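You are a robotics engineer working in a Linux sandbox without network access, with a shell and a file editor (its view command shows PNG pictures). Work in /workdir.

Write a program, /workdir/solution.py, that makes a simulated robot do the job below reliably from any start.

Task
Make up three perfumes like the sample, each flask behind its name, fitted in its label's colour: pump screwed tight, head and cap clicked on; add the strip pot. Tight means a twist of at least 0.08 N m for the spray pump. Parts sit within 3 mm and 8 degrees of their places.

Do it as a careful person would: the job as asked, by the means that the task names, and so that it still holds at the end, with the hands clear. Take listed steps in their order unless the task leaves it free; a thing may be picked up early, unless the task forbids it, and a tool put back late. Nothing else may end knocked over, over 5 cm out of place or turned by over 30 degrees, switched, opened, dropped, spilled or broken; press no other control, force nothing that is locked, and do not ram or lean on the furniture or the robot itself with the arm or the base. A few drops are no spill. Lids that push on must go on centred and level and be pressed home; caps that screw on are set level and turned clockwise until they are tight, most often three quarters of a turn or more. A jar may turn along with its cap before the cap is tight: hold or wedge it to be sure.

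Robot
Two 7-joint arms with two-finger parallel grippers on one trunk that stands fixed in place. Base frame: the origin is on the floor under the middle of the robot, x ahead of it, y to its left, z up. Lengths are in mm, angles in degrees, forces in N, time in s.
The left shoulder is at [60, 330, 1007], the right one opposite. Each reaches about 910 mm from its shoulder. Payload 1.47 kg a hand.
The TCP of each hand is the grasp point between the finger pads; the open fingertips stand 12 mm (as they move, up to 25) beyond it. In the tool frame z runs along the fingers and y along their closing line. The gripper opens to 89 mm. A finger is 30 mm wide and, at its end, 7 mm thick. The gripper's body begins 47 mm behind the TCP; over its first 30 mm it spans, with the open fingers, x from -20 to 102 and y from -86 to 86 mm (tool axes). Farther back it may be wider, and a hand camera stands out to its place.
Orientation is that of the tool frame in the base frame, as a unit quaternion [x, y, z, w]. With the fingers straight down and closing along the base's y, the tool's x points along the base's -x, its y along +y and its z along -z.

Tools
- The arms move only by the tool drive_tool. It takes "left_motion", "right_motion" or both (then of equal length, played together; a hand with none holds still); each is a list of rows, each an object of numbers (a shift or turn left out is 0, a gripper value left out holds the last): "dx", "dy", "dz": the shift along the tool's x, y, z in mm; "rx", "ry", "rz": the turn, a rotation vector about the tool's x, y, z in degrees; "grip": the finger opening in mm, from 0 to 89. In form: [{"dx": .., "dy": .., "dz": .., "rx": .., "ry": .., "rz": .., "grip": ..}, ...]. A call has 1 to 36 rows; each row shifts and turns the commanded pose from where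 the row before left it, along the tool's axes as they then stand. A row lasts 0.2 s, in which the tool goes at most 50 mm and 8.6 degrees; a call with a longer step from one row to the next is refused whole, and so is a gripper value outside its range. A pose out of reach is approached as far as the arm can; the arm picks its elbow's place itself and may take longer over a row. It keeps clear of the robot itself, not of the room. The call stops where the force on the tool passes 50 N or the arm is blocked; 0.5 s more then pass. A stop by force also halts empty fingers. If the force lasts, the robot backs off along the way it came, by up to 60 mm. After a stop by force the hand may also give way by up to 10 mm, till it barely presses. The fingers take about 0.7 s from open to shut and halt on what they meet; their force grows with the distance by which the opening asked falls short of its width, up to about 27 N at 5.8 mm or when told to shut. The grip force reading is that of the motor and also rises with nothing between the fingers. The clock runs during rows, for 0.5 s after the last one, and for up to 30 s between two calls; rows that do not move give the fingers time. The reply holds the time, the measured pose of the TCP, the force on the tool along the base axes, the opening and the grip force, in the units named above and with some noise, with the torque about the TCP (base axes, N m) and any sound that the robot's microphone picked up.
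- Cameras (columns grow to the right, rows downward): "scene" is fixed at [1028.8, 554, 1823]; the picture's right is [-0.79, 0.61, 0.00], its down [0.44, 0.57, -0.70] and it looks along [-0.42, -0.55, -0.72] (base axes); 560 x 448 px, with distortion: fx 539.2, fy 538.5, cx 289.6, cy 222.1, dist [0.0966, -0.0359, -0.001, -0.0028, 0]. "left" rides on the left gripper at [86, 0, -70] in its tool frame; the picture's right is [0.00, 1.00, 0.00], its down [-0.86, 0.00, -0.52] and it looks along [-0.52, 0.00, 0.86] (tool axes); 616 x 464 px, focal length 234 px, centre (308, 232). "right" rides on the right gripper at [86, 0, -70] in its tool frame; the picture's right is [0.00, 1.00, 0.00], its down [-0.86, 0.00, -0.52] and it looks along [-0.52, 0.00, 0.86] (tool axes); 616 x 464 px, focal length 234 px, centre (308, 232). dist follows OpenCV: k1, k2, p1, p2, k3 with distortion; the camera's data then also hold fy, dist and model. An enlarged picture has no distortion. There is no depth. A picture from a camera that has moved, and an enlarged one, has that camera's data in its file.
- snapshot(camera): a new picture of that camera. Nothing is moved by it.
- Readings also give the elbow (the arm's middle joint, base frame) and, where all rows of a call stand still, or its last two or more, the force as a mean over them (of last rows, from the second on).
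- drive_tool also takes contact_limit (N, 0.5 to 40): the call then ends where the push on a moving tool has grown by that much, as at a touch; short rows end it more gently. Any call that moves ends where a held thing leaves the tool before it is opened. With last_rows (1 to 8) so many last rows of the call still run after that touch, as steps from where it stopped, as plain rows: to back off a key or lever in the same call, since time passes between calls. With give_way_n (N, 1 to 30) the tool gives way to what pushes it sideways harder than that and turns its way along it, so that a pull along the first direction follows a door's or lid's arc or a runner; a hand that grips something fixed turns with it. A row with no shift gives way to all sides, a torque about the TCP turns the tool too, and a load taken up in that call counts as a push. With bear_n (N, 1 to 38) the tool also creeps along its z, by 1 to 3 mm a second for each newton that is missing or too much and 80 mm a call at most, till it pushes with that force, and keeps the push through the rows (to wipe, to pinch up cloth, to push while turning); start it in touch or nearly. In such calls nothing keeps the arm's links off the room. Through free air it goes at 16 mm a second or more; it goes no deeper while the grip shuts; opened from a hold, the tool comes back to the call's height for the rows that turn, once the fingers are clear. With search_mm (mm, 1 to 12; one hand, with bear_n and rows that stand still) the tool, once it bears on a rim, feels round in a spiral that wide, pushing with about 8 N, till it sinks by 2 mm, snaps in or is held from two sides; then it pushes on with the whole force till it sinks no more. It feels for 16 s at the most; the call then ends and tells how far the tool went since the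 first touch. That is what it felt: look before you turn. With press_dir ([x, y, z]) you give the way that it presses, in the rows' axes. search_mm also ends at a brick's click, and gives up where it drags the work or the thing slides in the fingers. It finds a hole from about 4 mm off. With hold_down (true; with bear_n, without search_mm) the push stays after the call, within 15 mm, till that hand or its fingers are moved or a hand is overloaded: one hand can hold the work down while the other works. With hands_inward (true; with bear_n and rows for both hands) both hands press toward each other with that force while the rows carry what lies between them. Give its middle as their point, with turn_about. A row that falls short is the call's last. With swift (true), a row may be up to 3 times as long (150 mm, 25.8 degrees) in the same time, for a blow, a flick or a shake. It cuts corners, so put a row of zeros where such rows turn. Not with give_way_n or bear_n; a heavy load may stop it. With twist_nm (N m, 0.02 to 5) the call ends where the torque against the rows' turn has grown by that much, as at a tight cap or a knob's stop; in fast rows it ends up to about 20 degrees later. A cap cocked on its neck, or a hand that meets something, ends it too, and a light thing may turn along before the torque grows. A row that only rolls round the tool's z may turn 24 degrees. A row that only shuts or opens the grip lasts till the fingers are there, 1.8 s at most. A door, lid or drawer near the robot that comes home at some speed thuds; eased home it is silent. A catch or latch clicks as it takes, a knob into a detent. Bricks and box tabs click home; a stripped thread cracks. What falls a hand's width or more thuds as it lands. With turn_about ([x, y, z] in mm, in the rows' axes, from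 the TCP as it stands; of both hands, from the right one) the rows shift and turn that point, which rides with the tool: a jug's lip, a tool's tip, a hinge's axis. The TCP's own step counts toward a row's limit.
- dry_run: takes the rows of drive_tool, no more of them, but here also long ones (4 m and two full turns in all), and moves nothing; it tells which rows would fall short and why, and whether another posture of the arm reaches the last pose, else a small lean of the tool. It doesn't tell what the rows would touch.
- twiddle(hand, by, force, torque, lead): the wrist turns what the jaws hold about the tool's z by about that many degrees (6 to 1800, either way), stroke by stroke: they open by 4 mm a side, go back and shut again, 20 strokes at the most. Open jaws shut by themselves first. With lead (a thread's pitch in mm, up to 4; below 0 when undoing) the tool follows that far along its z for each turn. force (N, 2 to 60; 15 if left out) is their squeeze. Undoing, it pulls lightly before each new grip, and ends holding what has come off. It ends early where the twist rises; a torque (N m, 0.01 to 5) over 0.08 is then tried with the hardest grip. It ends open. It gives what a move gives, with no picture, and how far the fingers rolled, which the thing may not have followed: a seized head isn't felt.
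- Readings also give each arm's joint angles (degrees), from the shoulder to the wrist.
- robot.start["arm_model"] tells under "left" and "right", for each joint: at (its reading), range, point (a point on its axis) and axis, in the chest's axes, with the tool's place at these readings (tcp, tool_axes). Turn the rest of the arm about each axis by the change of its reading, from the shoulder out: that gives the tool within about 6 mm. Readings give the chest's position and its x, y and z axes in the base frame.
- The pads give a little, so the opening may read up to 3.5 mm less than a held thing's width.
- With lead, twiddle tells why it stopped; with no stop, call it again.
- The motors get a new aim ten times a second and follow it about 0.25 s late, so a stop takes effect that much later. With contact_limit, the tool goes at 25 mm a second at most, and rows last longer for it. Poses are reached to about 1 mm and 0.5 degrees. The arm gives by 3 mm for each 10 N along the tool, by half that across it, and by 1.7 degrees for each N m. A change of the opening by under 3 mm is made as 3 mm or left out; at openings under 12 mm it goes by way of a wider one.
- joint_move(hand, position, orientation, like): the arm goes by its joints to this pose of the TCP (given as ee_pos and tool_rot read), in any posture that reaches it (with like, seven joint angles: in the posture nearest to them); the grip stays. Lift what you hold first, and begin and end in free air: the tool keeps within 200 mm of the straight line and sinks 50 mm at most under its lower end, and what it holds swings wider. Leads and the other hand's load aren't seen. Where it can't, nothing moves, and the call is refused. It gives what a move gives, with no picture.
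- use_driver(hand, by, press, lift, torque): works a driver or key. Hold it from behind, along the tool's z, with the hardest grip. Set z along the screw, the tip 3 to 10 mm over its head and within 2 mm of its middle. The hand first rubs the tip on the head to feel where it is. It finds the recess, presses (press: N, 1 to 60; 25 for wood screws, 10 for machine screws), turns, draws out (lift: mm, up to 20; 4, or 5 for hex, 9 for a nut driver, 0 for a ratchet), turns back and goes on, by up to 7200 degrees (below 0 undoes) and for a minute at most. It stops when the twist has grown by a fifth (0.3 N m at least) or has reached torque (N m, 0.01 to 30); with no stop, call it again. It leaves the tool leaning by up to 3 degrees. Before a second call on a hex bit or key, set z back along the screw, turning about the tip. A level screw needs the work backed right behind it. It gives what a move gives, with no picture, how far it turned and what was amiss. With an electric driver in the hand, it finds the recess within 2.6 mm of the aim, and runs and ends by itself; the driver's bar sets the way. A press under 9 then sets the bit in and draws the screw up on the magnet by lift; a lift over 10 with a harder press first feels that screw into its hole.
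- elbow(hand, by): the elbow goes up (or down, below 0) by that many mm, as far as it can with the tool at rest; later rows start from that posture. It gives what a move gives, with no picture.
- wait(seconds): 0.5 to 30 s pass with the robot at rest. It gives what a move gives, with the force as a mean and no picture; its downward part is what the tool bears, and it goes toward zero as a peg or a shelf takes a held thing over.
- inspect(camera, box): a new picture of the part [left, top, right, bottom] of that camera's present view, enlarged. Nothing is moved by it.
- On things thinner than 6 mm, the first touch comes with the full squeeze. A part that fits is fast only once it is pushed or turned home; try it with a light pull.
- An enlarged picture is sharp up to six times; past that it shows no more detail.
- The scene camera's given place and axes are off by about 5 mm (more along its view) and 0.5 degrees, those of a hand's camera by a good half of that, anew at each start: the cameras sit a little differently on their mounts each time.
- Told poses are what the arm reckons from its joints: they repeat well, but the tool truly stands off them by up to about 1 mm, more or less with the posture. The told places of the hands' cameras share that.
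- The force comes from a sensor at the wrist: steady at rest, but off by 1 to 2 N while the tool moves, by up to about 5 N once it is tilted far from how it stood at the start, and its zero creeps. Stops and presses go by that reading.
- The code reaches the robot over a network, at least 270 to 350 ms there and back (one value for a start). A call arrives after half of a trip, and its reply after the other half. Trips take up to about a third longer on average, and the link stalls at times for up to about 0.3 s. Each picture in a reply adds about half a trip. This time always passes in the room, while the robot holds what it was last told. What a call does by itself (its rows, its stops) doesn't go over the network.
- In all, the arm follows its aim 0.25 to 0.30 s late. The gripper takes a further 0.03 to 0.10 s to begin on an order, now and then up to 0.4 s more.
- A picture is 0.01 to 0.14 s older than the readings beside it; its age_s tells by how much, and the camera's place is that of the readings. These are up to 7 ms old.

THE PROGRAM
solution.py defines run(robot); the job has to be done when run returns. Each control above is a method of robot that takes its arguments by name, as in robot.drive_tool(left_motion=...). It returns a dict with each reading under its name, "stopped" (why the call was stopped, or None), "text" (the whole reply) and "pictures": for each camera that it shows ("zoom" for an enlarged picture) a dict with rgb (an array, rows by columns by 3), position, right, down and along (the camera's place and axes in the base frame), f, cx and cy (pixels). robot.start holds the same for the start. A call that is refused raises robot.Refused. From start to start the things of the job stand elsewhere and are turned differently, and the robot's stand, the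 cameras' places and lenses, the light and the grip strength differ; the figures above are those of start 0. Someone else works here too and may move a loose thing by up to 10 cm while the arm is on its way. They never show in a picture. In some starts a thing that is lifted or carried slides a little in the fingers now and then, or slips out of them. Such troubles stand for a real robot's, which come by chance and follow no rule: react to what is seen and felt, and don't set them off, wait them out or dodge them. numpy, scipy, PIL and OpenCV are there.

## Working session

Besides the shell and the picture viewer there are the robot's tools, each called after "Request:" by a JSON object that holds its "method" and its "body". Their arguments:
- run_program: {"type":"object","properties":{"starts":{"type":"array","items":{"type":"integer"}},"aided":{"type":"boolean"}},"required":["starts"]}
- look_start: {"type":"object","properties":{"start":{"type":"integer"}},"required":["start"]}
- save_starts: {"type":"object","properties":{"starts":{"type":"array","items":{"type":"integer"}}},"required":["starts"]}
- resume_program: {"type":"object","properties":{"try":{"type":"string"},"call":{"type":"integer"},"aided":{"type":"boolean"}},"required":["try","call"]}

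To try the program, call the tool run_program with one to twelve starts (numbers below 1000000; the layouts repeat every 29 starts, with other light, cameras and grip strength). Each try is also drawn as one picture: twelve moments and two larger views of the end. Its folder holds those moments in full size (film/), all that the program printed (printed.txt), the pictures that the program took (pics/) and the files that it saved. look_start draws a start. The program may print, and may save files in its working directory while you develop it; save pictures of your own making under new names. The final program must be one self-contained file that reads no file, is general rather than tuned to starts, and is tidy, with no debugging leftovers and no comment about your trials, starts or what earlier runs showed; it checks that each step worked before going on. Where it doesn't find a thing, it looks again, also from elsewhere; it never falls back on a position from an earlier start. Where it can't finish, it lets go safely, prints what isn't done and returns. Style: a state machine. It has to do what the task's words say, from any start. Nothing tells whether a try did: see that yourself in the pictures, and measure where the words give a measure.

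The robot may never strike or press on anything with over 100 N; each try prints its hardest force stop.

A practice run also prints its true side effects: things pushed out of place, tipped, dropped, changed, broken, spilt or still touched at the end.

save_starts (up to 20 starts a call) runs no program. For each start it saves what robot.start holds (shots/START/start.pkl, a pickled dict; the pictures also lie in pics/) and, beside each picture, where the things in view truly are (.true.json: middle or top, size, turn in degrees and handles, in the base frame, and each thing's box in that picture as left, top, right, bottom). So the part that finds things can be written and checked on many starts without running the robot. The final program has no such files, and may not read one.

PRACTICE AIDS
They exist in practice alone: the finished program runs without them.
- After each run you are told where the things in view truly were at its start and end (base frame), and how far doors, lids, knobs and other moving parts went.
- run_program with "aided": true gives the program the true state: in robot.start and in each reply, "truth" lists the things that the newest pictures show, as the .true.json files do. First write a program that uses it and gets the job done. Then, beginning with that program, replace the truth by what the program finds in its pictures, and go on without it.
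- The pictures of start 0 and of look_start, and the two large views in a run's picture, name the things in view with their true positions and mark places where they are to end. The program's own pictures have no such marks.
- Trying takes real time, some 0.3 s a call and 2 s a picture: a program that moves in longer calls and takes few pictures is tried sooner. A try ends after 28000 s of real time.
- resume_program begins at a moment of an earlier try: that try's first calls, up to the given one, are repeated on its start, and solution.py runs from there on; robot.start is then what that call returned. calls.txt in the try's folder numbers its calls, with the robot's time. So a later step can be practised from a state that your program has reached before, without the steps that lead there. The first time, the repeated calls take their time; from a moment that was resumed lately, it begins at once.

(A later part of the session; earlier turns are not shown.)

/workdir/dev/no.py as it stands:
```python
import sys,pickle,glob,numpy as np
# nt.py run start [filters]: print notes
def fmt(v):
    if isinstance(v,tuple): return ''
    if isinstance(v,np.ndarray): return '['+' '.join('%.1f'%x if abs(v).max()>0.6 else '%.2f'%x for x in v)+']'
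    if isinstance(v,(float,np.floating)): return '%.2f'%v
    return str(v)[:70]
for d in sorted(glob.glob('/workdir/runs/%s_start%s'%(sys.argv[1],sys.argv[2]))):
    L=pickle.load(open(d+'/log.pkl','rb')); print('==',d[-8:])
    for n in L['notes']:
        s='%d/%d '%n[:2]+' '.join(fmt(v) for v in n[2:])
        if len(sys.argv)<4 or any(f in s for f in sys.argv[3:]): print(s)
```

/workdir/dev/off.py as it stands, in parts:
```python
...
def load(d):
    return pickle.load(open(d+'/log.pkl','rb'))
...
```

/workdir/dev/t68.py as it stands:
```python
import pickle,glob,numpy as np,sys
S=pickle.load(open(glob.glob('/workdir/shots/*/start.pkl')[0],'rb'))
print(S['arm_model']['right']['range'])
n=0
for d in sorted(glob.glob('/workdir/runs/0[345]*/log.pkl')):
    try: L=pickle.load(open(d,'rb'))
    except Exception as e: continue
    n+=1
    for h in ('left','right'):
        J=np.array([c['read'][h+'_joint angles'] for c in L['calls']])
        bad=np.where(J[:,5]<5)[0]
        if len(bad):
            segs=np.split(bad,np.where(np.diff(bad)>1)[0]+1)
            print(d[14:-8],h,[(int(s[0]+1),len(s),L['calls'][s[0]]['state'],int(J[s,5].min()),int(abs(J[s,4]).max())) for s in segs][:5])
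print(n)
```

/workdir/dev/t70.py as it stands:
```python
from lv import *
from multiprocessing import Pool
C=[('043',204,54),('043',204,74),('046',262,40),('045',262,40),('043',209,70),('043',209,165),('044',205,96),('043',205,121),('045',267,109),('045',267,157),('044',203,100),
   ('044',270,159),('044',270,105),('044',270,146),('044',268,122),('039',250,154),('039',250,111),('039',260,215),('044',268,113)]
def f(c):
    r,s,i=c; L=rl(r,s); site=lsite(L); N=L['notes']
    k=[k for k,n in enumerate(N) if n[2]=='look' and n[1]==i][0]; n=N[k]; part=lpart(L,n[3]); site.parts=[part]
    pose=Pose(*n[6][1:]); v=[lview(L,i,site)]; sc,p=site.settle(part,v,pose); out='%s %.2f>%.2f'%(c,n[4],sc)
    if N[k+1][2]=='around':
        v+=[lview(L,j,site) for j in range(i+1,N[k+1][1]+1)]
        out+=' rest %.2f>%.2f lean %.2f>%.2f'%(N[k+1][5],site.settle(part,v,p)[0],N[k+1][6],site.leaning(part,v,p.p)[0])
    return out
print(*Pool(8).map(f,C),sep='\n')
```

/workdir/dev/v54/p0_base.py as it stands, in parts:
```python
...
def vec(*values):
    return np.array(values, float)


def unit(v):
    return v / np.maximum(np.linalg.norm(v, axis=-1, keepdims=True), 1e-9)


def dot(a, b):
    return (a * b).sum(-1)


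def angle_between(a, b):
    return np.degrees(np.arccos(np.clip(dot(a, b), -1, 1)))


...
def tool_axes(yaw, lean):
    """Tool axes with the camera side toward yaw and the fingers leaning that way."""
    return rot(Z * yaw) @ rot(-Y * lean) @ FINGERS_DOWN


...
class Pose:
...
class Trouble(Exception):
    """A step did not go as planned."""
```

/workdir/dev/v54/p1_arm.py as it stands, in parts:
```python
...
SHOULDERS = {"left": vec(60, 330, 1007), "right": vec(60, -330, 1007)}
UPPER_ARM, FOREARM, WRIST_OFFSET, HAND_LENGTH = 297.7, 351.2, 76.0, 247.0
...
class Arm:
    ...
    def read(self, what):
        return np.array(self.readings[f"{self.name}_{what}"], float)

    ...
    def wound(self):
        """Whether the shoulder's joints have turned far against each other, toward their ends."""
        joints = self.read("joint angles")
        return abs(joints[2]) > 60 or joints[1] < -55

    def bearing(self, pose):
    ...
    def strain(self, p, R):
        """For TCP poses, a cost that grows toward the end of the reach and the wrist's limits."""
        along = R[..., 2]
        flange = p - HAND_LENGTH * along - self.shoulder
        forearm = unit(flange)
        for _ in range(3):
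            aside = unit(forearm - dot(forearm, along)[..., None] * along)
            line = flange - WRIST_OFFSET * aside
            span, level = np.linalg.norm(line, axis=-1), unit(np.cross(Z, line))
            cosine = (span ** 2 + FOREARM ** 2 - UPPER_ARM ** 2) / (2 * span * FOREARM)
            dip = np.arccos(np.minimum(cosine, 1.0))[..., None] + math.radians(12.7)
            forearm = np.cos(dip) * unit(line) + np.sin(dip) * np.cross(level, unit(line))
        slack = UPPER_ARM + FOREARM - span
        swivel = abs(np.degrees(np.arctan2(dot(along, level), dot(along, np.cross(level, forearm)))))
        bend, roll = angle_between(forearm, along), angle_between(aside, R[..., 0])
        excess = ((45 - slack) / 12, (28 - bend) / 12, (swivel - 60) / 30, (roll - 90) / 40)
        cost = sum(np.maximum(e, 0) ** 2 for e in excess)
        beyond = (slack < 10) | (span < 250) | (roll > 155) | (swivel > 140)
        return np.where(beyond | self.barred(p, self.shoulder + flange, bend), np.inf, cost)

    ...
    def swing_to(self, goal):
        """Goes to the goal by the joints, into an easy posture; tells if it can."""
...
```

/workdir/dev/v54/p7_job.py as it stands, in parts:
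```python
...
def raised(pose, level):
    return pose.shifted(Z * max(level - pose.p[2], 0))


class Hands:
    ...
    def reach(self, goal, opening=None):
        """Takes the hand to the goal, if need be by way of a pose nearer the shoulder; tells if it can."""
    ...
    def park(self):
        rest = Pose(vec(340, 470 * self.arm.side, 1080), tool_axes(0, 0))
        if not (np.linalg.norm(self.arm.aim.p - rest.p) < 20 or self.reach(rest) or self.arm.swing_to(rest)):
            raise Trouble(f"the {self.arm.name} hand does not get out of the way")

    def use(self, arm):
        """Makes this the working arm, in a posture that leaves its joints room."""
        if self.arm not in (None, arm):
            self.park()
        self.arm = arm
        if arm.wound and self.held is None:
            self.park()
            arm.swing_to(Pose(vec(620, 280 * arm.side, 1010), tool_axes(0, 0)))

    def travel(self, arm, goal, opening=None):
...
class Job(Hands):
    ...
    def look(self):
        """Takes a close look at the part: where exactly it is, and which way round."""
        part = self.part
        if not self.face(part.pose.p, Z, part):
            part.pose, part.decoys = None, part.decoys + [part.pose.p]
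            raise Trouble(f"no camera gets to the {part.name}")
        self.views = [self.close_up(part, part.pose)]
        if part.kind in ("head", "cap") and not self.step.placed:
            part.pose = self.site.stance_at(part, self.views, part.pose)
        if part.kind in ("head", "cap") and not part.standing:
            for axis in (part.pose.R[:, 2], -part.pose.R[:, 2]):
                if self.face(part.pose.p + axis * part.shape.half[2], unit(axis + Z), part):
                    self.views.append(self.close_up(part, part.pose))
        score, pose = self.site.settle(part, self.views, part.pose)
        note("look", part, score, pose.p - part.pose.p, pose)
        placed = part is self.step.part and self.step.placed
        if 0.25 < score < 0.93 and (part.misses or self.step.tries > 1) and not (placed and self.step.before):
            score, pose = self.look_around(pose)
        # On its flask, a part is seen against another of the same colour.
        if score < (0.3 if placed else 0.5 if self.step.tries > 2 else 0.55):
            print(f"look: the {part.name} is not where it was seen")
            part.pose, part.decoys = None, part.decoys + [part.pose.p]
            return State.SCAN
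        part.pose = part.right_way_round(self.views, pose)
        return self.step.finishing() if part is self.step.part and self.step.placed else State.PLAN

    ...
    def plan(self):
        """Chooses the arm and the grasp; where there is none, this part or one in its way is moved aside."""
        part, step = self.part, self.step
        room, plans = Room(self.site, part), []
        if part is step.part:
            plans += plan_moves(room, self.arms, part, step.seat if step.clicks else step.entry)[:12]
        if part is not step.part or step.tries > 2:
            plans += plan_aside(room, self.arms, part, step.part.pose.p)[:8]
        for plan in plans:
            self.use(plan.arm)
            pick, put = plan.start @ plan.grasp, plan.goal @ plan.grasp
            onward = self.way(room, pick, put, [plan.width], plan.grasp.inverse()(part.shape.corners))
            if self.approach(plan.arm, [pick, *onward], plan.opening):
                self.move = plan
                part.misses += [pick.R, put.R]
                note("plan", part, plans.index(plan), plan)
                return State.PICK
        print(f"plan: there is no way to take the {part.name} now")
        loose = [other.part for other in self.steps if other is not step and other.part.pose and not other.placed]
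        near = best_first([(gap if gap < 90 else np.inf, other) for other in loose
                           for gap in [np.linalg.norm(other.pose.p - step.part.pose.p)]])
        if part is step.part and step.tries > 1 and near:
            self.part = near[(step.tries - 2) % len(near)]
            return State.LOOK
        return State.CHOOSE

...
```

```bash
cd /workdir/dev; V=v53 python3 t70.py
```

```text
('043', 204, 54) 0.70>0.70 rest 0.51>0.51 lean 0.51>0.52
('043', 204, 74) 0.70>0.70 rest 0.55>0.55 lean 0.54>0.54
('046', 262, 40) 0.70>0.70 rest 0.57>0.57 lean 0.58>0.57
('045', 262, 40) 0.71>0.71 rest 0.56>0.56 lean 0.56>0.56
('043', 209, 70) 0.65>0.65 rest 0.53>0.53 lean 0.53>0.53
('043', 209, 165) 0.61>0.60 rest 0.53>0.53 lean 0.53>0.53
('044', 205, 96) 0.65>0.68 rest 0.61>0.61 lean 0.61>0.62
('043', 205, 121) 0.70>0.70 rest 0.60>0.60 lean 0.61>0.61
('045', 267, 109) 0.60>0.61 rest 0.53>0.48 lean 0.64>0.56
('045', 267, 157) 0.60>0.60 rest 0.60>0.54 lean 0.57>0.51
('044', 203, 100) 0.81>0.80 rest 0.70>0.69 lean 0.72>0.40
('044', 270, 159) 0.63>0.59 rest 0.15>0.13 lean 0.31>0.31
('044', 270, 105) 0.37>0.59 rest 0.15>0.15 lean 0.31>0.32
('044', 270, 146) 0.36>0.35 rest 0.18>0.18 lean 0.48>0.43
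('044', 268, 122) 0.26>0.34 rest 0.15>0.15 lean 0.46>0.49
('039', 250, 154) 0.54>0.58
('039', 250, 111) 0.31>0.58
('039', 260, 215) 0.31>0.61
('044', 268, 113) 0.22>0.58
```

```bash
cd /workdir/dev; cat > t71.py <<'E'
from off import *
def model(side,p,R):
    sh=SHOULDERS[side]; along=R[:,2]; flange=p-HAND_LENGTH*along-sh; forearm=unit(flange)
    for _ in range(3):
        aside=unit(forearm-dot(forearm,along)*along); line=flange-WRIST_OFFSET*aside
        span,level=np.linalg.norm(line),unit(np.cross(Z,line))
        dip=np.arccos(min((span**2+FOREARM**2-UPPER_ARM**2)/(2*span*FOREARM),1))+math.radians(12.7)
        forearm=np.cos(dip)*unit(line)+np.sin(dip)*np.cross(level,unit(line))
    sw=abs(np.degrees(np.arctan2(dot(along,level),dot(along,np.cross(level,forearm)))))
    return int(angle_between(forearm,along)),int(sw),int(span)
A=[]
for d in sorted(glob.glob('/workdir/runs/0[45]*/log.pkl')):
    try: L=pickle.load(open(d,'rb'))
    except Exception: continue
    C=L['calls']
    for h in('left','right'):
        for a,b in zip(C,C[1:]):
            r=b['read']; j=r[h+'_joint angles']; p=np.array(r[h+'_ee_pos']); R=Rotation.from_quat(r[h+'_tool_rot']).as_matrix()
            if j[5]<-12<=a['read'][h+'_joint angles'][5]:
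                q=a['read']; print(d[14:-8],b['n'],b['state'],h,'from',q[h+'_joint angles'][4:6],model(h,np.array(q[h+'_ee_pos']),Rotation.from_quat(q[h+'_tool_rot']).as_matrix()),'to',j[4:6],model(h,p,R),p)
            if b['name']=='inspect' and b['kw']['camera']==h and b['state'].startswith('look'): A.append((*model(h,p,R),j[5],j[4]))
A=np.array(A); print(len(A))
for lo in range(0,60,5):
    s=A[(A[:,0]>=lo)&(A[:,0]<lo+5)]
    if len(s): print(lo,len(s),'j6',np.percentile(s[:,3],[0,10,50]),'swivel',np.percentile(s[:,1],[50,90,100]))
E
python3 t71.py
```

```text
043_start202 712 look strip pot right from [-33.7, 14.1] (33, 73, 401) to [96.8, -40.2] (27, 87, 295) [434.2 -98.6 842.1]
043_start209 485 look pink glass flask right from [8.2, 11.5] (33, 71, 393) to [96.0, -47.7] (28, 83, 295) [426.  -87.3 852.4]
044_start268 586 look black pump right from [38.8, 18.7] (33, 68, 433) to [99.1, -38.5] (25, 86, 304) [ 477.7 -152.6  850.2]
044_start270 668 look black pump right from [69.5, 30.9] (33, 73, 368) to [88.6, -63.3] (29, 81, 284) [389.2 -62.5 849. ]
1602
10 2 j6 [0.9  1.19 2.35] swivel [88.5 93.7 95. ]
15 12 j6 [-9.1   2.54 20.8 ] swivel [  0.  100.1 104. ]
20 41 j6 [-9.9 -4.8 22.2] swivel [ 94. 102. 105.]
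25 233 j6 [-63.3   23.36  27.9 ] swivel [ 0. 80. 87.]
30 340 j6 [ 8.9  15.38 32.85] swivel [ 21.  70. 115.]
35 219 j6 [ 9.9  34.58 36.6 ] swivel [19. 56. 80.]
40 166 j6 [25.8  38.05 41.75] swivel [ 0. 60. 66.]
45 191 j6 [26.6 36.7 47.4] swivel [25. 61. 69.]
50 152 j6 [22.2  44.04 52.1 ] swivel [23.  69.6 74. ]
55 104 j6 [42.1  50.32 56.55] swivel [22. 49. 50.]
```

```bash
cd /workdir/dev; sed -n 1,9p t71.py > t72.py; cat >> t72.py <<'E'
import collections
A=collections.defaultdict(list)
for d in sorted(glob.glob('/workdir/runs/0[45]*/log.pkl')):
    try: L=pickle.load(open(d,'rb'))
    except Exception: continue
    C=L['calls']
    for h in('left','right'):
        last=None
        for b in C:
            r=b['read']; j=r[h+'_joint angles']; p=np.array(r[h+'_ee_pos']); R=Rotation.from_quat(r[h+'_tool_rot']).as_matrix()
            m=model(h,p,R)
            if m[2]<380 and p[2]<1000 and b['state']!=last:
                last=b['state']; A[b['state'].split()[0]].append((m,int(j[4]),int(j[5])))
for k,v in A.items(): print(k,len(v),sorted(v,key=lambda t:t[0][2])[::max(1,len(v)//14)])
E
python3 t72.py
```

```text
Traceback (most recent call last):
  File "/workdir/dev/t72.py", line 21, in <module>
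    if m[2]<380 and p[2]<1000 and b['state']!=last:
       ~^^^
TypeError: 'NoneType' object is not subscriptable
```

```bash
cd /workdir/dev; sed -i '9a\    return int(angle_between(forearm,along)),int(sw),int(span)' t72.py; python3 t72.py
```

```text
survey 154 [((22, 100, 267), 87, -27), ((20, 16, 307), -28, 22), ((22, 27, 326), -57, 36), ((22, 28, 328), -56, 35), ((23, 27, 329), -32, 24), ((23, 27, 331), -30, 24), ((17, 10, 340), -38, 22), ((17, 5, 342), -25, 19), ((25, 31, 347), -36, 27), ((19, 19, 352), -37, 23), ((23, 0, 366), -1, 23), ((29, 33, 372), -33, 29), ((29, 34, 377), -36, 30), ((29, 34, 378), -34, 30)]
look 311 [((34, 115, 253), 113, 33), ((26, 0, 296), 3, 26), ((27, 0, 308), -46, 38), ((22, 99, 315), 95, 24), ((33, 0, 322), -5, 33), ((41, 0, 334), -12, 42), ((23, 0, 343), 1, 23), ((46, 61, 351), 60, 45), ((34, 21, 358), -26, 36), ((27, 0, 362), -7, 28), ((34, 72, 365), -28, 13), ((31, 22, 369), -22, 31), ((39, 18, 371), -22, 40), ((28, 0, 374), 0, 28), ((35, 20, 379), -20, 35)]
plan 262 [((34, 115, 253), 113, 33), ((27, 0, 287), -34, 33), ((32, 23, 303), -24, 33), ((32, 0, 312), 0, 32), ((26, 0, 318), -6, 26), ((33, 0, 322), -23, 35), ((41, 0, 334), 0, 41), ((40, 20, 341), -24, 41), ((21, 98, 349), 2, -6), ((21, 98, 357), -40, -5), ((27, 0, 362), -7, 28), ((40, 0, 366), -3, 40), ((27, 0, 370), -1, 27), ((28, 0, 372), 0, 28), ((33, 0, 376), -1, 33)]
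scan 275 [((48, 58, 266), 56, 45), ((25, 29, 295), -4, 22), ((18, 9, 308), 1, 18), ((21, 20, 317), -24, 22), ((18, 14, 324), -24, 20), ((20, 20, 335), -11, 19), ((17, 5, 339), 5, 17), ((20, 18, 344), -34, 23), ((19, 20, 348), -14, 19), ((21, 22, 351), -17, 20), ((24, 29, 356), -19, 22), ((38, 58, 361), 55, 35), ((32, 36, 365), 7, 26), ((23, 27, 370), -33, 25), ((18, 5, 377), 4, 18)]
pick 3 [((35, 63, 356), 63, 35), ((28, 82, 362), -80, 29), ((24, 86, 374), -76, 17)]
carry 2 [((31, 83, 361), 88, 41), ((27, 91, 369), -89, 28)]
recover 2 [((38, 58, 361), 55, 35), ((34, 47, 375), 50, 36)]
check 1 [((28, 83, 295), 96, -47)]
```

```bash
cd /workdir/dev; python3 - <<'E'
def sub(f,old,new):
    s=open(f).read(); assert s.count(old)==1,(f,old); open(f,'w').write(s.replace(old,new))
sub('p1_arm.py','''        """Whether the shoulder's joints have turned far against each other, toward their ends."""
        joints = self.read("joint angles")
        return abs(joints[2]) > 60 or joints[1] < -55
''','''        """Whether the shoulder's joints have turned far against each other, or the wrist is bent backward."""
        joints = self.read("joint angles")
        return abs(joints[2]) > 60 or joints[1] < -55 or joints[5] < -15
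''')
sub('p1_arm.py','''(slack < 10) | (span < 250) | (roll > 155)''','''(slack < 10) | (span < np.where(swivel > 75, 355, 250)) | (roll > 155)''')
sub('p7_job.py','''        if not (np.linalg.norm(self.arm.aim.p - rest.p) < 20 or self.reach(rest) or self.arm.swing_to(rest)):
            raise Trouble(f"the {self.arm.name} hand does not get out of the way")

    def use(self, arm):
        """Makes this the working arm, in a posture that leaves its joints room."""
        if self.arm not in (None, arm):
            self.park()
        self.arm = arm
        if arm.wound and self.held is None:
            self.park()
            arm.swing_to(Pose(vec(620, 280 * arm.side, 1010), tool_axes(0, 0)))
''','''        if np.linalg.norm(self.arm.aim.p - rest.p) > 20 and not self.reach(rest):
            self.reach(raised(self.arm.aim, 980))
            if not self.arm.swing_to(rest):
                raise Trouble(f"the {self.arm.name} hand does not get out of the way")

    def use(self, arm, afresh=False):
        """Makes this the working arm. If it is wound, or is to begin afresh, it goes into an easy posture."""
        if self.arm not in (None, arm):
            self.park()
        self.arm, easy = arm, Pose(vec(620, 280 * arm.side, 1010), tool_axes(0, 0))
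        if self.held is None and (arm.wound or afresh and np.linalg.norm(arm.aim.p - easy.p) > 20):
            self.park()
            arm.swing_to(easy)
''')
sub('p7_job.py','''        for plan in plans:
            self.use(plan.arm)
''','''        for afresh, plan in itertools.product((False, True), plans):
            self.use(plan.arm, afresh)
''')
sub('p7_job.py','''        if 0.25 < score < 0.93 and (part.misses or self.step.tries > 1) and not (placed and self.step.before):
''','''        sure = 0.93 if part.misses or self.step.tries > 1 else 0.67
        if 0.25 < score < sure and not (placed and self.step.before):
''')
E
./build.sh dbg.py
```

```text
(no output)
```

Request:
{"method": "run_program", "body": {"starts": [312,291,289,320,341,349,370,315,316,317,318,319], "aided": true}}

```text
start 312: the program ran to its end; ended at 1182 s after 638 calls; force stops 0; side effects: none; picture: runs/058_start312/film.png
truly, at the start (base frame, mm): iris flask middle [716.0, 140.0, 799.0], turned -75.0 degrees; cedar flask middle [767.0, 136.0, 799.0], turned 74.0 degrees; rose flask middle [633.0, 134.0, 799.0], turned 6.0 degrees; strip pot middle [734.0, -425.0, 775.0], turned 2.0 degrees; spray pump middle [783.0, -240.0, 805.0], turned -90.0 degrees; spray head middle [637.0, -305.0, 774.0], turned -90.0 degrees; flask cap middle [774.0, 232.0, 782.0], turned 116.0 degrees; spray pump middle [647.0, -240.0, 805.0], turned -90.0 degrees; spray head middle [687.0, -305.0, 774.0], turned -90.0 degrees; flask cap middle [698.0, 235.0, 782.0], turned 158.0 degrees; spray pump middle [715.0, -240.0, 805.0], turned -90.0 degrees; spray head middle [737.0, -285.0, 774.0], turned 41.0 degrees; flask cap middle [646.0, 218.0, 786.0], turned -90.0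 degrees
truly, at the end (base frame, mm): iris flask middle [705.0, 41.0, 807.0], turned -90.0 degrees; cedar flask middle [705.0, -25.0, 807.0], turned 90.0 degrees; rose flask middle [705.0, -91.0, 807.0], turned 90.0 degrees; strip pot middle [705.0, -153.0, 817.0], turned -168.0 degrees; spray pump middle [705.0, 41.0, 819.0], turned -73.0 degrees; spray head middle [705.0, 41.0, 852.0], turned -116.0 degrees; flask cap middle [705.0, 41.0, 847.0], turned 93.0 degrees; spray pump middle [705.0, -25.0, 819.0], turned -138.0 degrees; flask cap middle [705.0, -25.0, 847.0], turned 77.0 degrees; spray pump middle [705.0, -91.0, 819.0], turned 10.0 degrees; flask cap middle [705.0, -91.0, 847.0], turned -46.0 degrees
truly, parts that move: palette lid turns from 0 (shut) to 115 (open) degrees: -0 at the start, -0 to -0 on the way, -0 at the end; right bench drawer slides from 0 (shut) to 280 (open) mm: 0 at the start, 0 to 0 on the way, 0 at the end; left bench drawer slides from 0 (shut) to 280 (open) mm: 0 at the start, 0 to 0 on the way, 0 at the end
done: three perfumes and the strip pot are on the stand
calls 638 t 1182.2 cpu 68

start 291: the program ran to its end; ended at 1026 s after 544 calls; force stops 0; side effects: none; picture: runs/058_start291/film.png
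truly, at the start (base frame, mm): iris flask middle [648.0, 195.0, 799.0], turned 26.0 degrees; cedar flask middle [736.0, 190.0, 799.0], turned -110.0 degrees; rose flask middle [596.0, 190.0, 799.0], turned -82.0 degrees; strip pot middle [650.0, -304.0, 809.0], turned -115.0 degrees; spray pump middle [733.0, -190.0, 805.0], turned -90.0 degrees; spray head middle [587.0, -255.0, 774.0], turned -90.0 degrees; flask cap middle [736.0, 268.0, 786.0], turned -90.0 degrees; spray pump middle [611.0, -163.0, 779.0], turned 46.0 degrees; spray head middle [653.0, -241.0, 774.0], turned 77.0 degrees; flask cap middle [666.0, 268.0, 786.0], turned -90.0 degrees; spray pump middle [665.0, -190.0, 805.0], turned -90.0 degrees; spray head middle [687.0, -255.0, 774.0], turned -90.0 degrees; flask cap middle [605.0, 256.0, 782.0], turned 95.0 degrees; perfume stand middle [642.0, 0.0, 779.0], turned -90.0 degrees
truly, at the end (base frame, mm): iris flask middle [655.0, 91.0, 807.0], turned 90.0 degrees; cedar flask middle [655.0, 25.0, 807.0], turned -90.0 degrees; rose flask middle [654.0, -40.0, 807.0], turned -90.0 degrees; strip pot middle [654.0, -102.0, 817.0], turned -71.0 degrees; spray pump middle [655.0, 91.0, 819.0], turned -103.0 degrees; spray head middle [655.0, 91.0, 852.0], turned -137.0 degrees; flask cap middle [655.0, 91.0, 847.0], turned -16.0 degrees; spray pump middle [655.0, 25.0, 819.0], turned 167.0 degrees; flask cap middle [655.0, 25.0, 847.0], turned -165.0 degrees; spray pump middle [654.0, -40.0, 819.0], turned 74.0 degrees; flask cap middle [654.0, -40.0, 847.0], turned -162.0 degrees
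truly, parts that move: palette lid turns from 0 (shut) to 115 (open) degrees: -0 at the start, -0 to -0 on the way, -0 at the end; right bench drawer slides from 0 (shut) to 280 (open) mm: 0 at the start, 0 to 0 on the way, 0 at the end; left bench drawer slides from 0 (shut) to 280 (open) mm: 0 at the start, 0 to 0 on the way, 0 at the end
done: three perfumes and the strip pot are on the stand
calls 544 t 1026.3 cpu 68

start 289: the program ran to its end; ended at 997 s after 532 calls; force stops 0; side effects: none; picture: runs/058_start289/film.png
truly, at the start (base frame, mm): iris flask middle [616.0, 240.0, 799.0], turned -75.0 degrees; cedar flask middle [686.0, 240.0, 799.0], turned -110.0 degrees; rose flask middle [546.0, 240.0, 799.0], turned -82.0 degrees; strip pot middle [729.0, -361.0, 801.0], turned 13.0 degrees; spray pump middle [683.0, -140.0, 805.0], turned -90.0 degrees; spray head middle [537.0, -205.0, 774.0], turned -90.0 degrees; flask cap middle [697.0, 337.0, 782.0], turned 179.0 degrees; spray pump middle [547.0, -140.0, 805.0], turned -90.0 degrees; spray head middle [590.0, -214.0, 774.0], turned 111.0 degrees; flask cap middle [616.0, 318.0, 786.0], turned -90.0 degrees; spray pump middle [615.0, -140.0, 805.0], turned -90.0 degrees; spray head middle [637.0, -205.0, 774.0], turned -90.0 degrees; flask cap middle [546.0, 318.0, 786.0], turned -90.0 degrees; perfume stand middle [593.0, 50.0, 779.0], turned -90.0 degrees; craft board middle [615.0, 50.0, 787.0], turned -90.0 degrees; sample spray middle [703.0, 82.0, 818.0], turned -90.0 degrees
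truly, at the end (base frame, mm): iris flask middle [605.0, 142.0, 807.0], turned -90.0 degrees; cedar flask middle [605.0, 76.0, 807.0], turned -90.0 degrees; rose flask middle [604.0, 10.0, 807.0], turned -90.0 degrees; strip pot middle [604.0, -51.0, 817.0], turned 156.0 degrees; spray pump middle [605.0, 142.0, 819.0], turned -137.0 degrees; spray head middle [605.0, 142.0, 852.0], turned -107.0 degrees; flask cap middle [605.0, 142.0, 847.0], turned 64.0 degrees; spray pump middle [605.0, 76.0, 819.0], turned -108.0 degrees; flask cap middle [605.0, 76.0, 847.0], turned -11.0 degrees; spray pump middle [604.0, 10.0, 819.0], turned -62.0 degrees; flask cap middle [604.0, 10.0, 847.0], turned 0.0 degrees
truly, parts that move: palette lid turns from 0 (shut) to 115 (open) degrees: -0 at the start, -0 to -0 on the way, -0 at the end; right bench drawer slides from 0 (shut) to 280 (open) mm: 0 at the start, 0 to 0 on the way, 0 at the end; left bench drawer slides from 0 (shut) to 280 (open) mm: 0 at the start, 0 to 0 on the way, 0 at the end
done: three perfumes and the strip pot are on the stand
calls 532 t 996.9 cpu 60

start 320: the program ran to its end; ended at 1057 s after 573 calls; force stops 0; side effects: none; picture: runs/058_start320/film.png
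truly, at the start (base frame, mm): iris flask middle [648.0, 195.0, 799.0], turned 26.0 degrees; cedar flask middle [736.0, 190.0, 799.0], turned -110.0 degrees; rose flask middle [596.0, 190.0, 799.0], turned -82.0 degrees; strip pot middle [650.0, -304.0, 809.0], turned -115.0 degrees; spray pump middle [733.0, -190.0, 805.0], turned -90.0 degrees; spray head middle [587.0, -255.0, 774.0], turned -90.0 degrees; flask cap middle [736.0, 268.0, 786.0], turned -90.0 degrees; spray pump middle [611.0, -163.0, 779.0], turned 46.0 degrees; spray head middle [653.0, -241.0, 774.0], turned 77.0 degrees; flask cap middle [666.0, 268.0, 786.0], turned -90.0 degrees; spray pump middle [665.0, -190.0, 805.0], turned -90.0 degrees; spray head middle [687.0, -255.0, 774.0], turned -90.0 degrees; flask cap middle [605.0, 256.0, 782.0], turned 95.0 degrees
truly, at the end (base frame, mm): iris flask middle [656.0, 92.0, 807.0], turned 90.0 degrees; cedar flask middle [656.0, 26.0, 807.0], turned -90.0 degrees; rose flask middle [655.0, -40.0, 807.0], turned -90.0 degrees; strip pot middle [655.0, -103.0, 817.0], turned -10.0 degrees; spray pump middle [656.0, 92.0, 819.0], turned -90.0 degrees; spray head middle [656.0, 92.0, 852.0], turned -139.0 degrees; flask cap middle [656.0, 92.0, 847.0], turned 158.0 degrees; spray pump middle [656.0, 26.0, 819.0], turned 168.0 degrees; flask cap middle [656.0, 26.0, 847.0], turned -147.0 degrees; spray pump middle [655.0, -40.0, 819.0], turned -150.0 degrees; flask cap middle [655.0, -40.0, 847.0], turned -162.0 degrees
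truly, parts that move: palette lid turns from 0 (shut) to 115 (open) degrees: -0 at the start, -0 to -0 on the way, -0 at the end; right bench drawer slides from 0 (shut) to 280 (open) mm: 0 at the start, 0 to 0 on the way, 0 at the end; left bench drawer slides from 0 (shut) to 280 (open) mm: 0 at the start, 0 to 0 on the way, 0 at the end
done: three perfumes and the strip pot are on the stand
calls 573 t 1056.9 cpu 69

start 341: the program ran to its end; ended at 1170 s after 638 calls; force stops 0; side effects: none; picture: runs/058_start341/film.png
truly, at the start (base frame, mm): iris flask middle [716.0, 140.0, 799.0], turned -75.0 degrees; cedar flask middle [767.0, 136.0, 799.0], turned 74.0 degrees; rose flask middle [633.0, 134.0, 799.0], turned 6.0 degrees; strip pot middle [734.0, -425.0, 775.0], turned 2.0 degrees; spray pump middle [783.0, -240.0, 805.0], turned -90.0 degrees; spray head middle [637.0, -305.0, 774.0], turned -90.0 degrees; flask cap middle [774.0, 232.0, 782.0], turned 116.0 degrees; spray pump middle [647.0, -240.0, 805.0], turned -90.0 degrees; spray head middle [687.0, -305.0, 774.0], turned -90.0 degrees; flask cap middle [698.0, 235.0, 782.0], turned 158.0 degrees; spray pump middle [715.0, -240.0, 805.0], turned -90.0 degrees; spray head middle [737.0, -285.0, 774.0], turned 41.0 degrees; flask cap middle [646.0, 218.0, 786.0], turned -90.0 degrees; perfume stand middle [692.0, -50.0, 779.0], turned -90.0 degrees
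truly, at the end (base frame, mm): iris flask middle [705.0, 42.0, 807.0], turned -90.0 degrees; cedar flask middle [705.0, -24.0, 807.0], turned 90.0 degrees; rose flask middle [705.0, -90.0, 807.0], turned 90.0 degrees; strip pot middle [704.0, -153.0, 817.0], turned -169.0 degrees; spray pump middle [705.0, 42.0, 819.0], turned -73.0 degrees; spray head middle [705.0, 42.0, 852.0], turned -120.0 degrees; flask cap middle [705.0, 42.0, 847.0], turned 91.0 degrees; spray pump middle [705.0, -24.0, 819.0], turned -34.0 degrees; flask cap middle [705.0, -24.0, 847.0], turned -177.0 degrees; spray pump middle [705.0, -90.0, 819.0], turned -121.0 degrees; flask cap middle [705.0, -90.0, 847.0], turned 166.0 degrees
truly, parts that move: palette lid turns from 0 (shut) to 115 (open) degrees: -0 at the start, -0 to -0 on the way, -0 at the end; right bench drawer slides from 0 (shut) to 280 (open) mm: 0 at the start, 0 to 0 on the way, 0 at the end; left bench drawer slides from 0 (shut) to 280 (open) mm: 0 at the start, 0 to 0 on the way, 0 at the end
[481] pick: the black cap is not where it was seen
done: three perfumes and the strip pot are on the stand
calls 638 t 1170.1 cpu 72

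start 349: the program ran to its end; ended at 1038 s after 550 calls; force stops 0; side effects: none; picture: runs/058_start349/film.png
truly, at the start (base frame, mm): iris flask middle [648.0, 195.0, 799.0], turned 26.0 degrees; cedar flask middle [736.0, 190.0, 799.0], turned -110.0 degrees; rose flask middle [596.0, 190.0, 799.0], turned -82.0 degrees; strip pot middle [650.0, -304.0, 809.0], turned -115.0 degrees; spray pump middle [733.0, -190.0, 805.0], turned -90.0 degrees; spray head middle [587.0, -255.0, 774.0], turned -90.0 degrees; flask cap middle [736.0, 268.0, 786.0], turned -90.0 degrees; spray pump middle [611.0, -163.0, 779.0], turned 46.0 degrees; spray head middle [653.0, -241.0, 774.0], turned 77.0 degrees; flask cap middle [666.0, 268.0, 786.0], turned -90.0 degrees; spray pump middle [665.0, -190.0, 805.0], turned -90.0 degrees; spray head middle [687.0, -255.0, 774.0], turned -90.0 degrees; flask cap middle [605.0, 256.0, 782.0], turned 95.0 degrees
truly, at the end (base frame, mm): iris flask middle [656.0, 92.0, 807.0], turned 90.0 degrees; cedar flask middle [656.0, 25.0, 807.0], turned -90.0 degrees; rose flask middle [656.0, -40.0, 807.0], turned -90.0 degrees; strip pot middle [654.0, -103.0, 817.0], turned -114.0 degrees; spray pump middle [656.0, 92.0, 819.0], turned -151.0 degrees; spray head middle [656.0, 92.0, 852.0], turned -136.0 degrees; flask cap middle [656.0, 92.0, 847.0], turned -135.0 degrees; spray pump middle [656.0, 25.0, 819.0], turned 165.0 degrees; flask cap middle [656.0, 25.0, 847.0], turned -134.0 degrees; spray pump middle [656.0, -40.0, 819.0], turned -88.0 degrees; flask cap middle [656.0, -40.0, 847.0], turned -163.0 degrees
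truly, parts that move: palette lid turns from 0 (shut) to 115 (open) degrees: -0 at the start, -0 to -0 on the way, -0 at the end; right bench drawer slides from 0 (shut) to 280 (open) mm: 0 at the start, 0 to 0 on the way, 0 at the end; left bench drawer slides from 0 (shut) to 280 (open) mm: 0 at the start, 0 to 0 on the way, 0 at the end
done: three perfumes and the strip pot are on the stand
calls 550 t 1037.7 cpu 66

start 370: the program ran to its end; ended at 1227 s after 682 calls; force stops 0; side effects: none; picture: runs/058_start370/film.png
truly, at the start (base frame, mm): iris flask middle [716.0, 140.0, 799.0], turned -75.0 degrees; cedar flask middle [767.0, 136.0, 799.0], turned 74.0 degrees; rose flask middle [633.0, 134.0, 799.0], turned 6.0 degrees; strip pot middle [734.0, -425.0, 775.0], turned 2.0 degrees; spray pump middle [783.0, -240.0, 805.0], turned -90.0 degrees; spray head middle [637.0, -305.0, 774.0], turned -90.0 degrees; flask cap middle [774.0, 232.0, 782.0], turned 116.0 degrees; spray pump middle [647.0, -240.0, 805.0], turned -90.0 degrees; spray head middle [687.0, -305.0, 774.0], turned -90.0 degrees; flask cap middle [698.0, 235.0, 782.0], turned 158.0 degrees; spray pump middle [715.0, -240.0, 805.0], turned -90.0 degrees; flask cap middle [646.0, 218.0, 786.0], turned -90.0 degrees
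truly, at the end (base frame, mm): iris flask middle [705.0, 42.0, 807.0], turned -91.0 degrees; cedar flask middle [705.0, -24.0, 807.0], turned 90.0 degrees; rose flask middle [704.0, -90.0, 807.0], turned 90.0 degrees; strip pot middle [705.0, -152.0, 817.0], turned -172.0 degrees; spray pump middle [705.0, 42.0, 819.0], turned -106.0 degrees; spray head middle [705.0, 42.0, 852.0], turned -114.0 degrees; flask cap middle [705.0, 42.0, 847.0], turned -135.0 degrees; spray pump middle [705.0, -24.0, 819.0], turned -114.0 degrees; flask cap middle [705.0, -24.0, 847.0], turned 75.0 degrees; spray pump middle [704.0, -90.0, 819.0], turned -60.0 degrees; flask cap middle [704.0, -90.0, 847.0], turned -44.0 degrees
truly, parts that move: palette lid turns from 0 (shut) to 115 (open) degrees: -0 at the start, -0 to -0 on the way, -0 at the end; middle bench drawer slides from 0 (shut) to 280 (open) mm: 0 at the start, 0 to 0 on the way, 0 at the end; right bench drawer slides from 0 (shut) to 280 (open) mm: 0 at the start, 0 to 0 on the way, 0 at the end; left bench drawer slides from 0 (shut) to 280 (open) mm: 0 at the start, 0 to 0 on the way, 0 at the end; face brush head turns from 0 (shut) to 360 (open) degrees: 0 at the start, 0 to 0 on the way, 0 at the end
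[533] pick: the gold cap is not where it was seen
done: three perfumes and the strip pot are on the stand
calls 682 t 1226.9 cpu 91

start 315: the program ran to its end; ended at 1019 s after 561 calls; force stops 0; side effects: none; picture: runs/058_start315/film.png
truly, at the start (base frame, mm): iris flask middle [672.0, 208.0, 799.0], turned 17.0 degrees; cedar flask middle [736.0, 190.0, 799.0], turned -110.0 degrees; rose flask middle [596.0, 190.0, 799.0], turned -82.0 degrees; strip pot middle [715.0, -64.0, 809.0], turned 84.0 degrees; spray pump middle [733.0, -190.0, 805.0], turned -90.0 degrees; spray head middle [587.0, -255.0, 774.0], turned -90.0 degrees; flask cap middle [736.0, 268.0, 786.0], turned -90.0 degrees; spray pump middle [597.0, -190.0, 805.0], turned -90.0 degrees; spray head middle [637.0, -255.0, 774.0], turned -90.0 degrees; flask cap middle [666.0, 268.0, 786.0], turned -90.0 degrees; spray pump middle [665.0, -190.0, 805.0], turned -90.0 degrees; spray head middle [687.0, -255.0, 774.0], turned -90.0 degrees; flask cap middle [596.0, 268.0, 786.0], turned -90.0 degrees; perfume stand middle [643.0, 0.0, 779.0], turned -90.0 degrees; craft board middle [665.0, 0.0, 787.0], turned -90.0 degrees
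truly, at the end (base frame, mm): iris flask middle [655.0, 92.0, 807.0], turned 90.0 degrees; cedar flask middle [655.0, 26.0, 807.0], turned -90.0 degrees; rose flask middle [655.0, -41.0, 807.0], turned -90.0 degrees; strip pot middle [655.0, -102.0, 817.0], turned 126.0 degrees; spray pump middle [655.0, 92.0, 819.0], turned -106.0 degrees; spray head middle [655.0, 92.0, 852.0], turned -26.0 degrees; flask cap middle [655.0, 92.0, 847.0], turned 155.0 degrees; spray pump middle [655.0, 26.0, 819.0], turned -28.0 degrees; flask cap middle [655.0, 26.0, 847.0], turned -94.0 degrees; spray pump middle [655.0, -41.0, 819.0], turned -44.0 degrees; flask cap middle [655.0, -41.0, 847.0], turned -166.0 degrees
truly, parts that move: palette lid turns from 0 (shut) to 115 (open) degrees: -0 at the start, -0 to -0 on the way, -0 at the end; right bench drawer slides from 0 (shut) to 280 (open) mm: 0 at the start, 0 to 0 on the way, 0 at the end; left bench drawer slides from 0 (shut) to 280 (open) mm: 0 at the start, 0 to 0 on the way, 0 at the end
[312] pick: the gold head is not where it was seen
done: three perfumes and the strip pot are on the stand
calls 561 t 1018.4 cpu 68

start 316: the program ran to its end; ended at 1106 s after 599 calls; force stops 0; side effects: none; picture: runs/058_start316/film.png
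truly, at the start (base frame, mm): iris flask middle [616.0, 140.0, 799.0], turned -75.0 degrees; cedar flask middle [686.0, 140.0, 799.0], turned -110.0 degrees; rose flask middle [546.0, 140.0, 799.0], turned -82.0 degrees; strip pot middle [674.0, -340.0, 809.0], turned -85.0 degrees; spray pump middle [683.0, -240.0, 805.0], turned -90.0 degrees; spray head middle [537.0, -305.0, 774.0], turned -90.0 degrees; flask cap middle [686.0, 218.0, 786.0], turned -90.0 degrees; spray pump middle [529.0, -218.0, 779.0], turned 35.0 degrees; spray head middle [587.0, -305.0, 774.0], turned -90.0 degrees; flask cap middle [616.0, 218.0, 786.0], turned -90.0 degrees; spray pump middle [615.0, -240.0, 805.0], turned -90.0 degrees; spray head middle [637.0, -305.0, 774.0], turned -90.0 degrees; flask cap middle [536.0, 221.0, 782.0], turned -107.0 degrees; perfume stand middle [592.0, -50.0, 779.0], turned -90.0 degrees; craft board middle [615.0, -50.0, 787.0], turned -90.0 degrees; sample spray middle [702.0, -18.0, 818.0], turned -90.0 degrees
truly, at the end (base frame, mm): iris flask middle [606.0, 42.0, 807.0], turned -90.0 degrees; cedar flask middle [605.0, -24.0, 807.0], turned -90.0 degrees; rose flask middle [605.0, -90.0, 807.0], turned -90.0 degrees; strip pot middle [605.0, -152.0, 817.0], turned -100.0 degrees; spray pump middle [606.0, 42.0, 819.0], turned -50.0 degrees; flask cap middle [606.0, 42.0, 847.0], turned -136.0 degrees; spray pump middle [605.0, -24.0, 819.0], turned -165.0 degrees; flask cap middle [605.0, -24.0, 847.0], turned -78.0 degrees; spray pump middle [605.0, -90.0, 819.0], turned -29.0 degrees; flask cap middle [605.0, -90.0, 847.0], turned -79.0 degrees
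truly, parts that move: palette lid turns from 0 (shut) to 115 (open) degrees: -0 at the start, -0 to -0 on the way, -0 at the end; left bench drawer slides from 0 (shut) to 280 (open) mm: 0 at the start, 0 to 0 on the way, 0 at the end; right bench drawer slides from 0 (shut) to 280 (open) mm: 0 at the start, 0 to 0 on the way, 0 at the end
[459] pick: the black cap is not where it was seen
done: three perfumes and the strip pot are on the stand
calls 599 t 1105.7 cpu 79

start 317: the program ran to its end; ended at 1048 s after 589 calls; force stops 0; side effects: none; picture: runs/058_start317/film.png
truly, at the start (base frame, mm): iris flask middle [616.0, 140.0, 799.0], turned -75.0 degrees; cedar flask middle [697.0, 126.0, 799.0], turned -40.0 degrees; rose flask middle [565.0, 121.0, 799.0], turned 69.0 degrees; strip pot middle [797.0, -178.0, 776.0], turned -84.0 degrees; spray pump middle [683.0, -240.0, 805.0], turned -90.0 degrees; spray head middle [559.0, -294.0, 774.0], turned 70.0 degrees; flask cap middle [686.0, 218.0, 786.0], turned -90.0 degrees; spray pump middle [547.0, -240.0, 805.0], turned -90.0 degrees; spray head middle [601.0, -312.0, 774.0], turned 162.0 degrees; flask cap middle [616.0, 218.0, 786.0], turned -90.0 degrees; spray pump middle [615.0, -240.0, 805.0], turned -90.0 degrees; spray head middle [637.0, -305.0, 774.0], turned -90.0 degrees; flask cap middle [553.0, 205.0, 782.0], turned -70.0 degrees; perfume stand middle [592.0, -50.0, 779.0], turned -90.0 degrees; craft board middle [615.0, -50.0, 787.0], turned -90.0 degrees; nail polish cap middle [760.0, 361.0, 799.0], turned -88.0 degrees
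truly, at the end (base frame, mm): iris flask middle [605.0, 41.0, 807.0], turned -90.0 degrees; cedar flask middle [605.0, -25.0, 807.0], turned -90.0 degrees; rose flask middle [605.0, -90.0, 807.0], turned 89.0 degrees; strip pot middle [604.0, -152.0, 817.0], turned -64.0 degrees; flask cap middle [605.0, 41.0, 847.0], turned -110.0 degrees; flask cap middle [605.0, -25.0, 847.0], turned -34.0 degrees; flask cap middle [605.0, -90.0, 847.0], turned -139.0 degrees
truly, parts that move: palette lid turns from 0 (shut) to 115 (open) degrees: -0 at the start, -0 to -0 on the way, -0 at the end; right bench drawer slides from 0 (shut) to 280 (open) mm: 0 at the start, 0 to 0 on the way, 0 at the end; left bench drawer slides from 0 (shut) to 280 (open) mm: 0 at the start, 0 to 0 on the way, 0 at the end; face brush head turns from 0 (shut) to 360 (open) degrees: 0 at the start, 0 to 0 on the way, 0 at the end
done: three perfumes and the strip pot are on the stand
calls 589 t 1048.0 cpu 67

start 318: the program ran to its end; ended at 989 s after 520 calls; force stops 0; side effects: none; picture: runs/058_start318/film.png
truly, at the start (base frame, mm): iris flask middle [615.0, 240.0, 799.0], turned -75.0 degrees; cedar flask middle [685.0, 240.0, 799.0], turned -110.0 degrees; rose flask middle [545.0, 240.0, 799.0], turned -82.0 degrees; strip pot middle [729.0, -361.0, 801.0], turned 13.0 degrees; spray pump middle [684.0, -140.0, 805.0], turned -90.0 degrees; spray head middle [538.0, -205.0, 774.0], turned -90.0 degrees; flask cap middle [697.0, 337.0, 782.0], turned 179.0 degrees; spray pump middle [548.0, -140.0, 805.0], turned -90.0 degrees; spray head middle [590.0, -214.0, 774.0], turned 111.0 degrees; flask cap middle [615.0, 318.0, 786.0], turned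 -90.0 degrees; spray pump middle [616.0, -140.0, 805.0], turned -90.0 degrees; spray head middle [638.0, -205.0, 774.0], turned -90.0 degrees; flask cap middle [545.0, 318.0, 786.0], turned -90.0 degrees; perfume stand middle [593.0, 50.0, 779.0], turned -90.0 degrees; craft board middle [615.0, 50.0, 787.0], turned -90.0 degrees; sample spray middle [702.0, 82.0, 818.0], turned -90.0 degrees
truly, at the end (base frame, mm): iris flask middle [605.0, 142.0, 807.0], turned -90.0 degrees; cedar flask middle [604.0, 76.0, 807.0], turned -90.0 degrees; rose flask middle [605.0, 9.0, 807.0], turned -90.0 degrees; strip pot middle [604.0, -53.0, 817.0], turned 163.0 degrees; spray pump middle [605.0, 142.0, 819.0], turned -137.0 degrees; spray head middle [605.0, 142.0, 852.0], turned -110.0 degrees; flask cap middle [605.0, 142.0, 847.0], turned 74.0 degrees; spray pump middle [604.0, 76.0, 819.0], turned -96.0 degrees; flask cap middle [604.0, 76.0, 847.0], turned -150.0 degrees; spray pump middle [605.0, 9.0, 819.0], turned -164.0 degrees; flask cap middle [605.0, 9.0, 847.0], turned -164.0 degrees
truly, parts that move: palette lid turns from 0 (shut) to 115 (open) degrees: -0 at the start, -0 to -0 on the way, -0 at the end; right bench drawer slides from 0 (shut) to 280 (open) mm: 0 at the start, 0 to 0 on the way, 0 at the end; left bench drawer slides from 0 (shut) to 280 (open) mm: 0 at the start, 0 to 0 on the way, 0 at the end
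done: three perfumes and the strip pot are on the stand
calls 520 t 989.2 cpu 61

start 319: the program ran to its end; ended at 971 s after 525 calls; force stops 0; side effects: none; picture: runs/058_start319/film.png
truly, at the start (base frame, mm): iris flask middle [667.0, 51.0, 799.0], turned 59.0 degrees; cedar flask middle [736.0, 40.0, 799.0], turned -110.0 degrees; rose flask middle [590.0, 56.0, 799.0], turned 17.0 degrees; strip pot middle [675.0, -462.0, 809.0], turned -55.0 degrees; spray pump middle [733.0, -340.0, 805.0], turned -90.0 degrees; spray head middle [587.0, -405.0, 774.0], turned -90.0 degrees; flask cap middle [736.0, 118.0, 786.0], turned -90.0 degrees; spray pump middle [597.0, -340.0, 805.0], turned -90.0 degrees; spray head middle [640.0, -389.0, 774.0], turned -63.0 degrees; flask cap middle [666.0, 118.0, 786.0], turned -90.0 degrees; spray pump middle [665.0, -340.0, 805.0], turned -90.0 degrees; spray head middle [701.0, -387.0, 774.0], turned 16.0 degrees; flask cap middle [596.0, 118.0, 786.0], turned -90.0 degrees; nail polish cap middle [810.0, 261.0, 799.0], turned -88.0 degrees
truly, at the end (base frame, mm): iris flask middle [655.0, -58.0, 807.0], turned 90.0 degrees; cedar flask middle [655.0, -124.0, 807.0], turned -90.0 degrees; rose flask middle [655.0, -190.0, 807.0], turned -90.0 degrees; strip pot middle [654.0, -253.0, 817.0], turned -30.0 degrees; spray pump middle [655.0, -58.0, 819.0], turned -49.0 degrees; flask cap middle [655.0, -58.0, 847.0], turned -167.0 degrees; flask cap middle [655.0, -124.0, 847.0], turned -30.0 degrees; spray pump middle [655.0, -190.0, 819.0], turned -138.0 degrees; flask cap middle [655.0, -190.0, 847.0], turned -82.0 degrees
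truly, parts that move: palette lid turns from 0 (shut) to 115 (open) degrees: -0 at the start, -0 to -0 on the way, -0 at the end; right bench drawer slides from 0 (shut) to 280 (open) mm: 0 at the start, 0 to 0 on the way, 0 at the end; left bench drawer slides from 0 (shut) to 280 (open) mm: 0 at the start, 0 to 0 on the way, 0 at the end
done: three perfumes and the strip pot are on the stand
calls 525 t 971.3 cpu 59
```

```bash
cd /workdir/dev; sed -i 's#0\[345\]\*#058*#' t68.py; python3 t68.py; python3 no.py 058 '*' around swing TROUBLE | cut -c1-150 | head -60
```

```text
[[-175.0, 175.0], [-116.0, 118.0], [-175.0, 175.0], [-3.0, 181.0], [-175.0, 175.0], [-95.0, 178.0], [-175.0, 175.0]]
12
== start289
8/0 swing left [4.7 16.7 0.3 88.8 0.1 74.5 4.8] [-0.5 1.2 -0.6]
== start291
268/43 around black pump 4 0.69 0.72 [612.7 -403.3 770.8] 91.59  
326/45 swing right [5.5 16.9 -0.4 88.3 0.2 74.7 5.0] [0.20 0.50 0.00]
409/57 swing left [5.8 17.0 -0.7 88.2 0.0 74.9 5.0] [0.00 -0.10 0.00]
== start312
609/74 around strip pot 4 0.89 0.88 [658.6 -294.5 783.2] 88.16  
628/77 swing right [4.6 16.9 0.7 88.3 -0.4 74.7 5.4] [0.50 0.30 0.40]
== start315
312/41 TROUBLE PICK the gold head is not where it was seen
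== start316
58/16 swing right [5.5 17.0 -0.5 88.2 0.1 74.8 5.0] [0.30 0.20 -0.30]
274/43 around black pump 4 0.85 0.87 [571.3 137.3 778.7] 88.63  
459/62 TROUBLE PICK the black cap is not where it was seen
== start317
5/-1 swing left [4.8 16.8 0.4 88.3 -0.2 75.0 5.1] [-1.2 0.4 0.6]
249/37 swing right [5.5 16.9 -0.5 88.4 0.2 74.7 5.1] [0.10 0.40 -0.40]
449/54 swing left [6.0 16.9 -1.0 88.3 0.1 74.8 4.9] [0.00 0.50 -0.10]
== start318
103/27 swing left [5.4 16.8 -0.3 88.5 0.0 74.5 5.0] [0.40 0.30 -0.10]
== start319
60/16 swing right [5.8 16.9 -0.7 88.4 0.2 74.8 4.9] [0.0 0.5 -0.7]
== start320
271/43 around black pump 4 0.69 0.67 [613.3 -404.0 770.6] 88.65  
331/45 swing right [5.7 17.0 -0.5 88.2 -0.1 74.9 5.1] [0.00 -0.10 0.40]
454/60 swing left [5.1 17.1 0.0 88.0 0.0 75.1 5.1] [0.10 -0.10 0.00]
== start341
481/57 TROUBLE PICK the black cap is not where it was seen
551/75 around black cap 4 0.84 0.89 [694.1 233.9 783.1] 91.13  
== start349
267/43 around black pump 4 0.73 0.74 [616.9 -401.8 770.8] 88.17  
326/45 swing right [5.1 16.9 0.0 88.3 0.0 74.8 5.2] [-0.10 0.40 0.10]
450/60 swing left [5.8 16.7 -0.8 88.7 0.3 74.4 4.8] [-0.30 -0.40 -0.50]
== start370
514/58 swing right [4.7 16.9 0.5 88.3 -0.1 74.7 5.1] [0.30 0.20 -0.10]
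533/63 TROUBLE PICK the gold cap is not where it was seen
574/75 around gold cap 4 0.93 0.94 [725.5 194.3 782.7] 89.94  
599/81 around gold cap 4 0.92 0.92 [658.7 151.7 782.7] 89.23  
```

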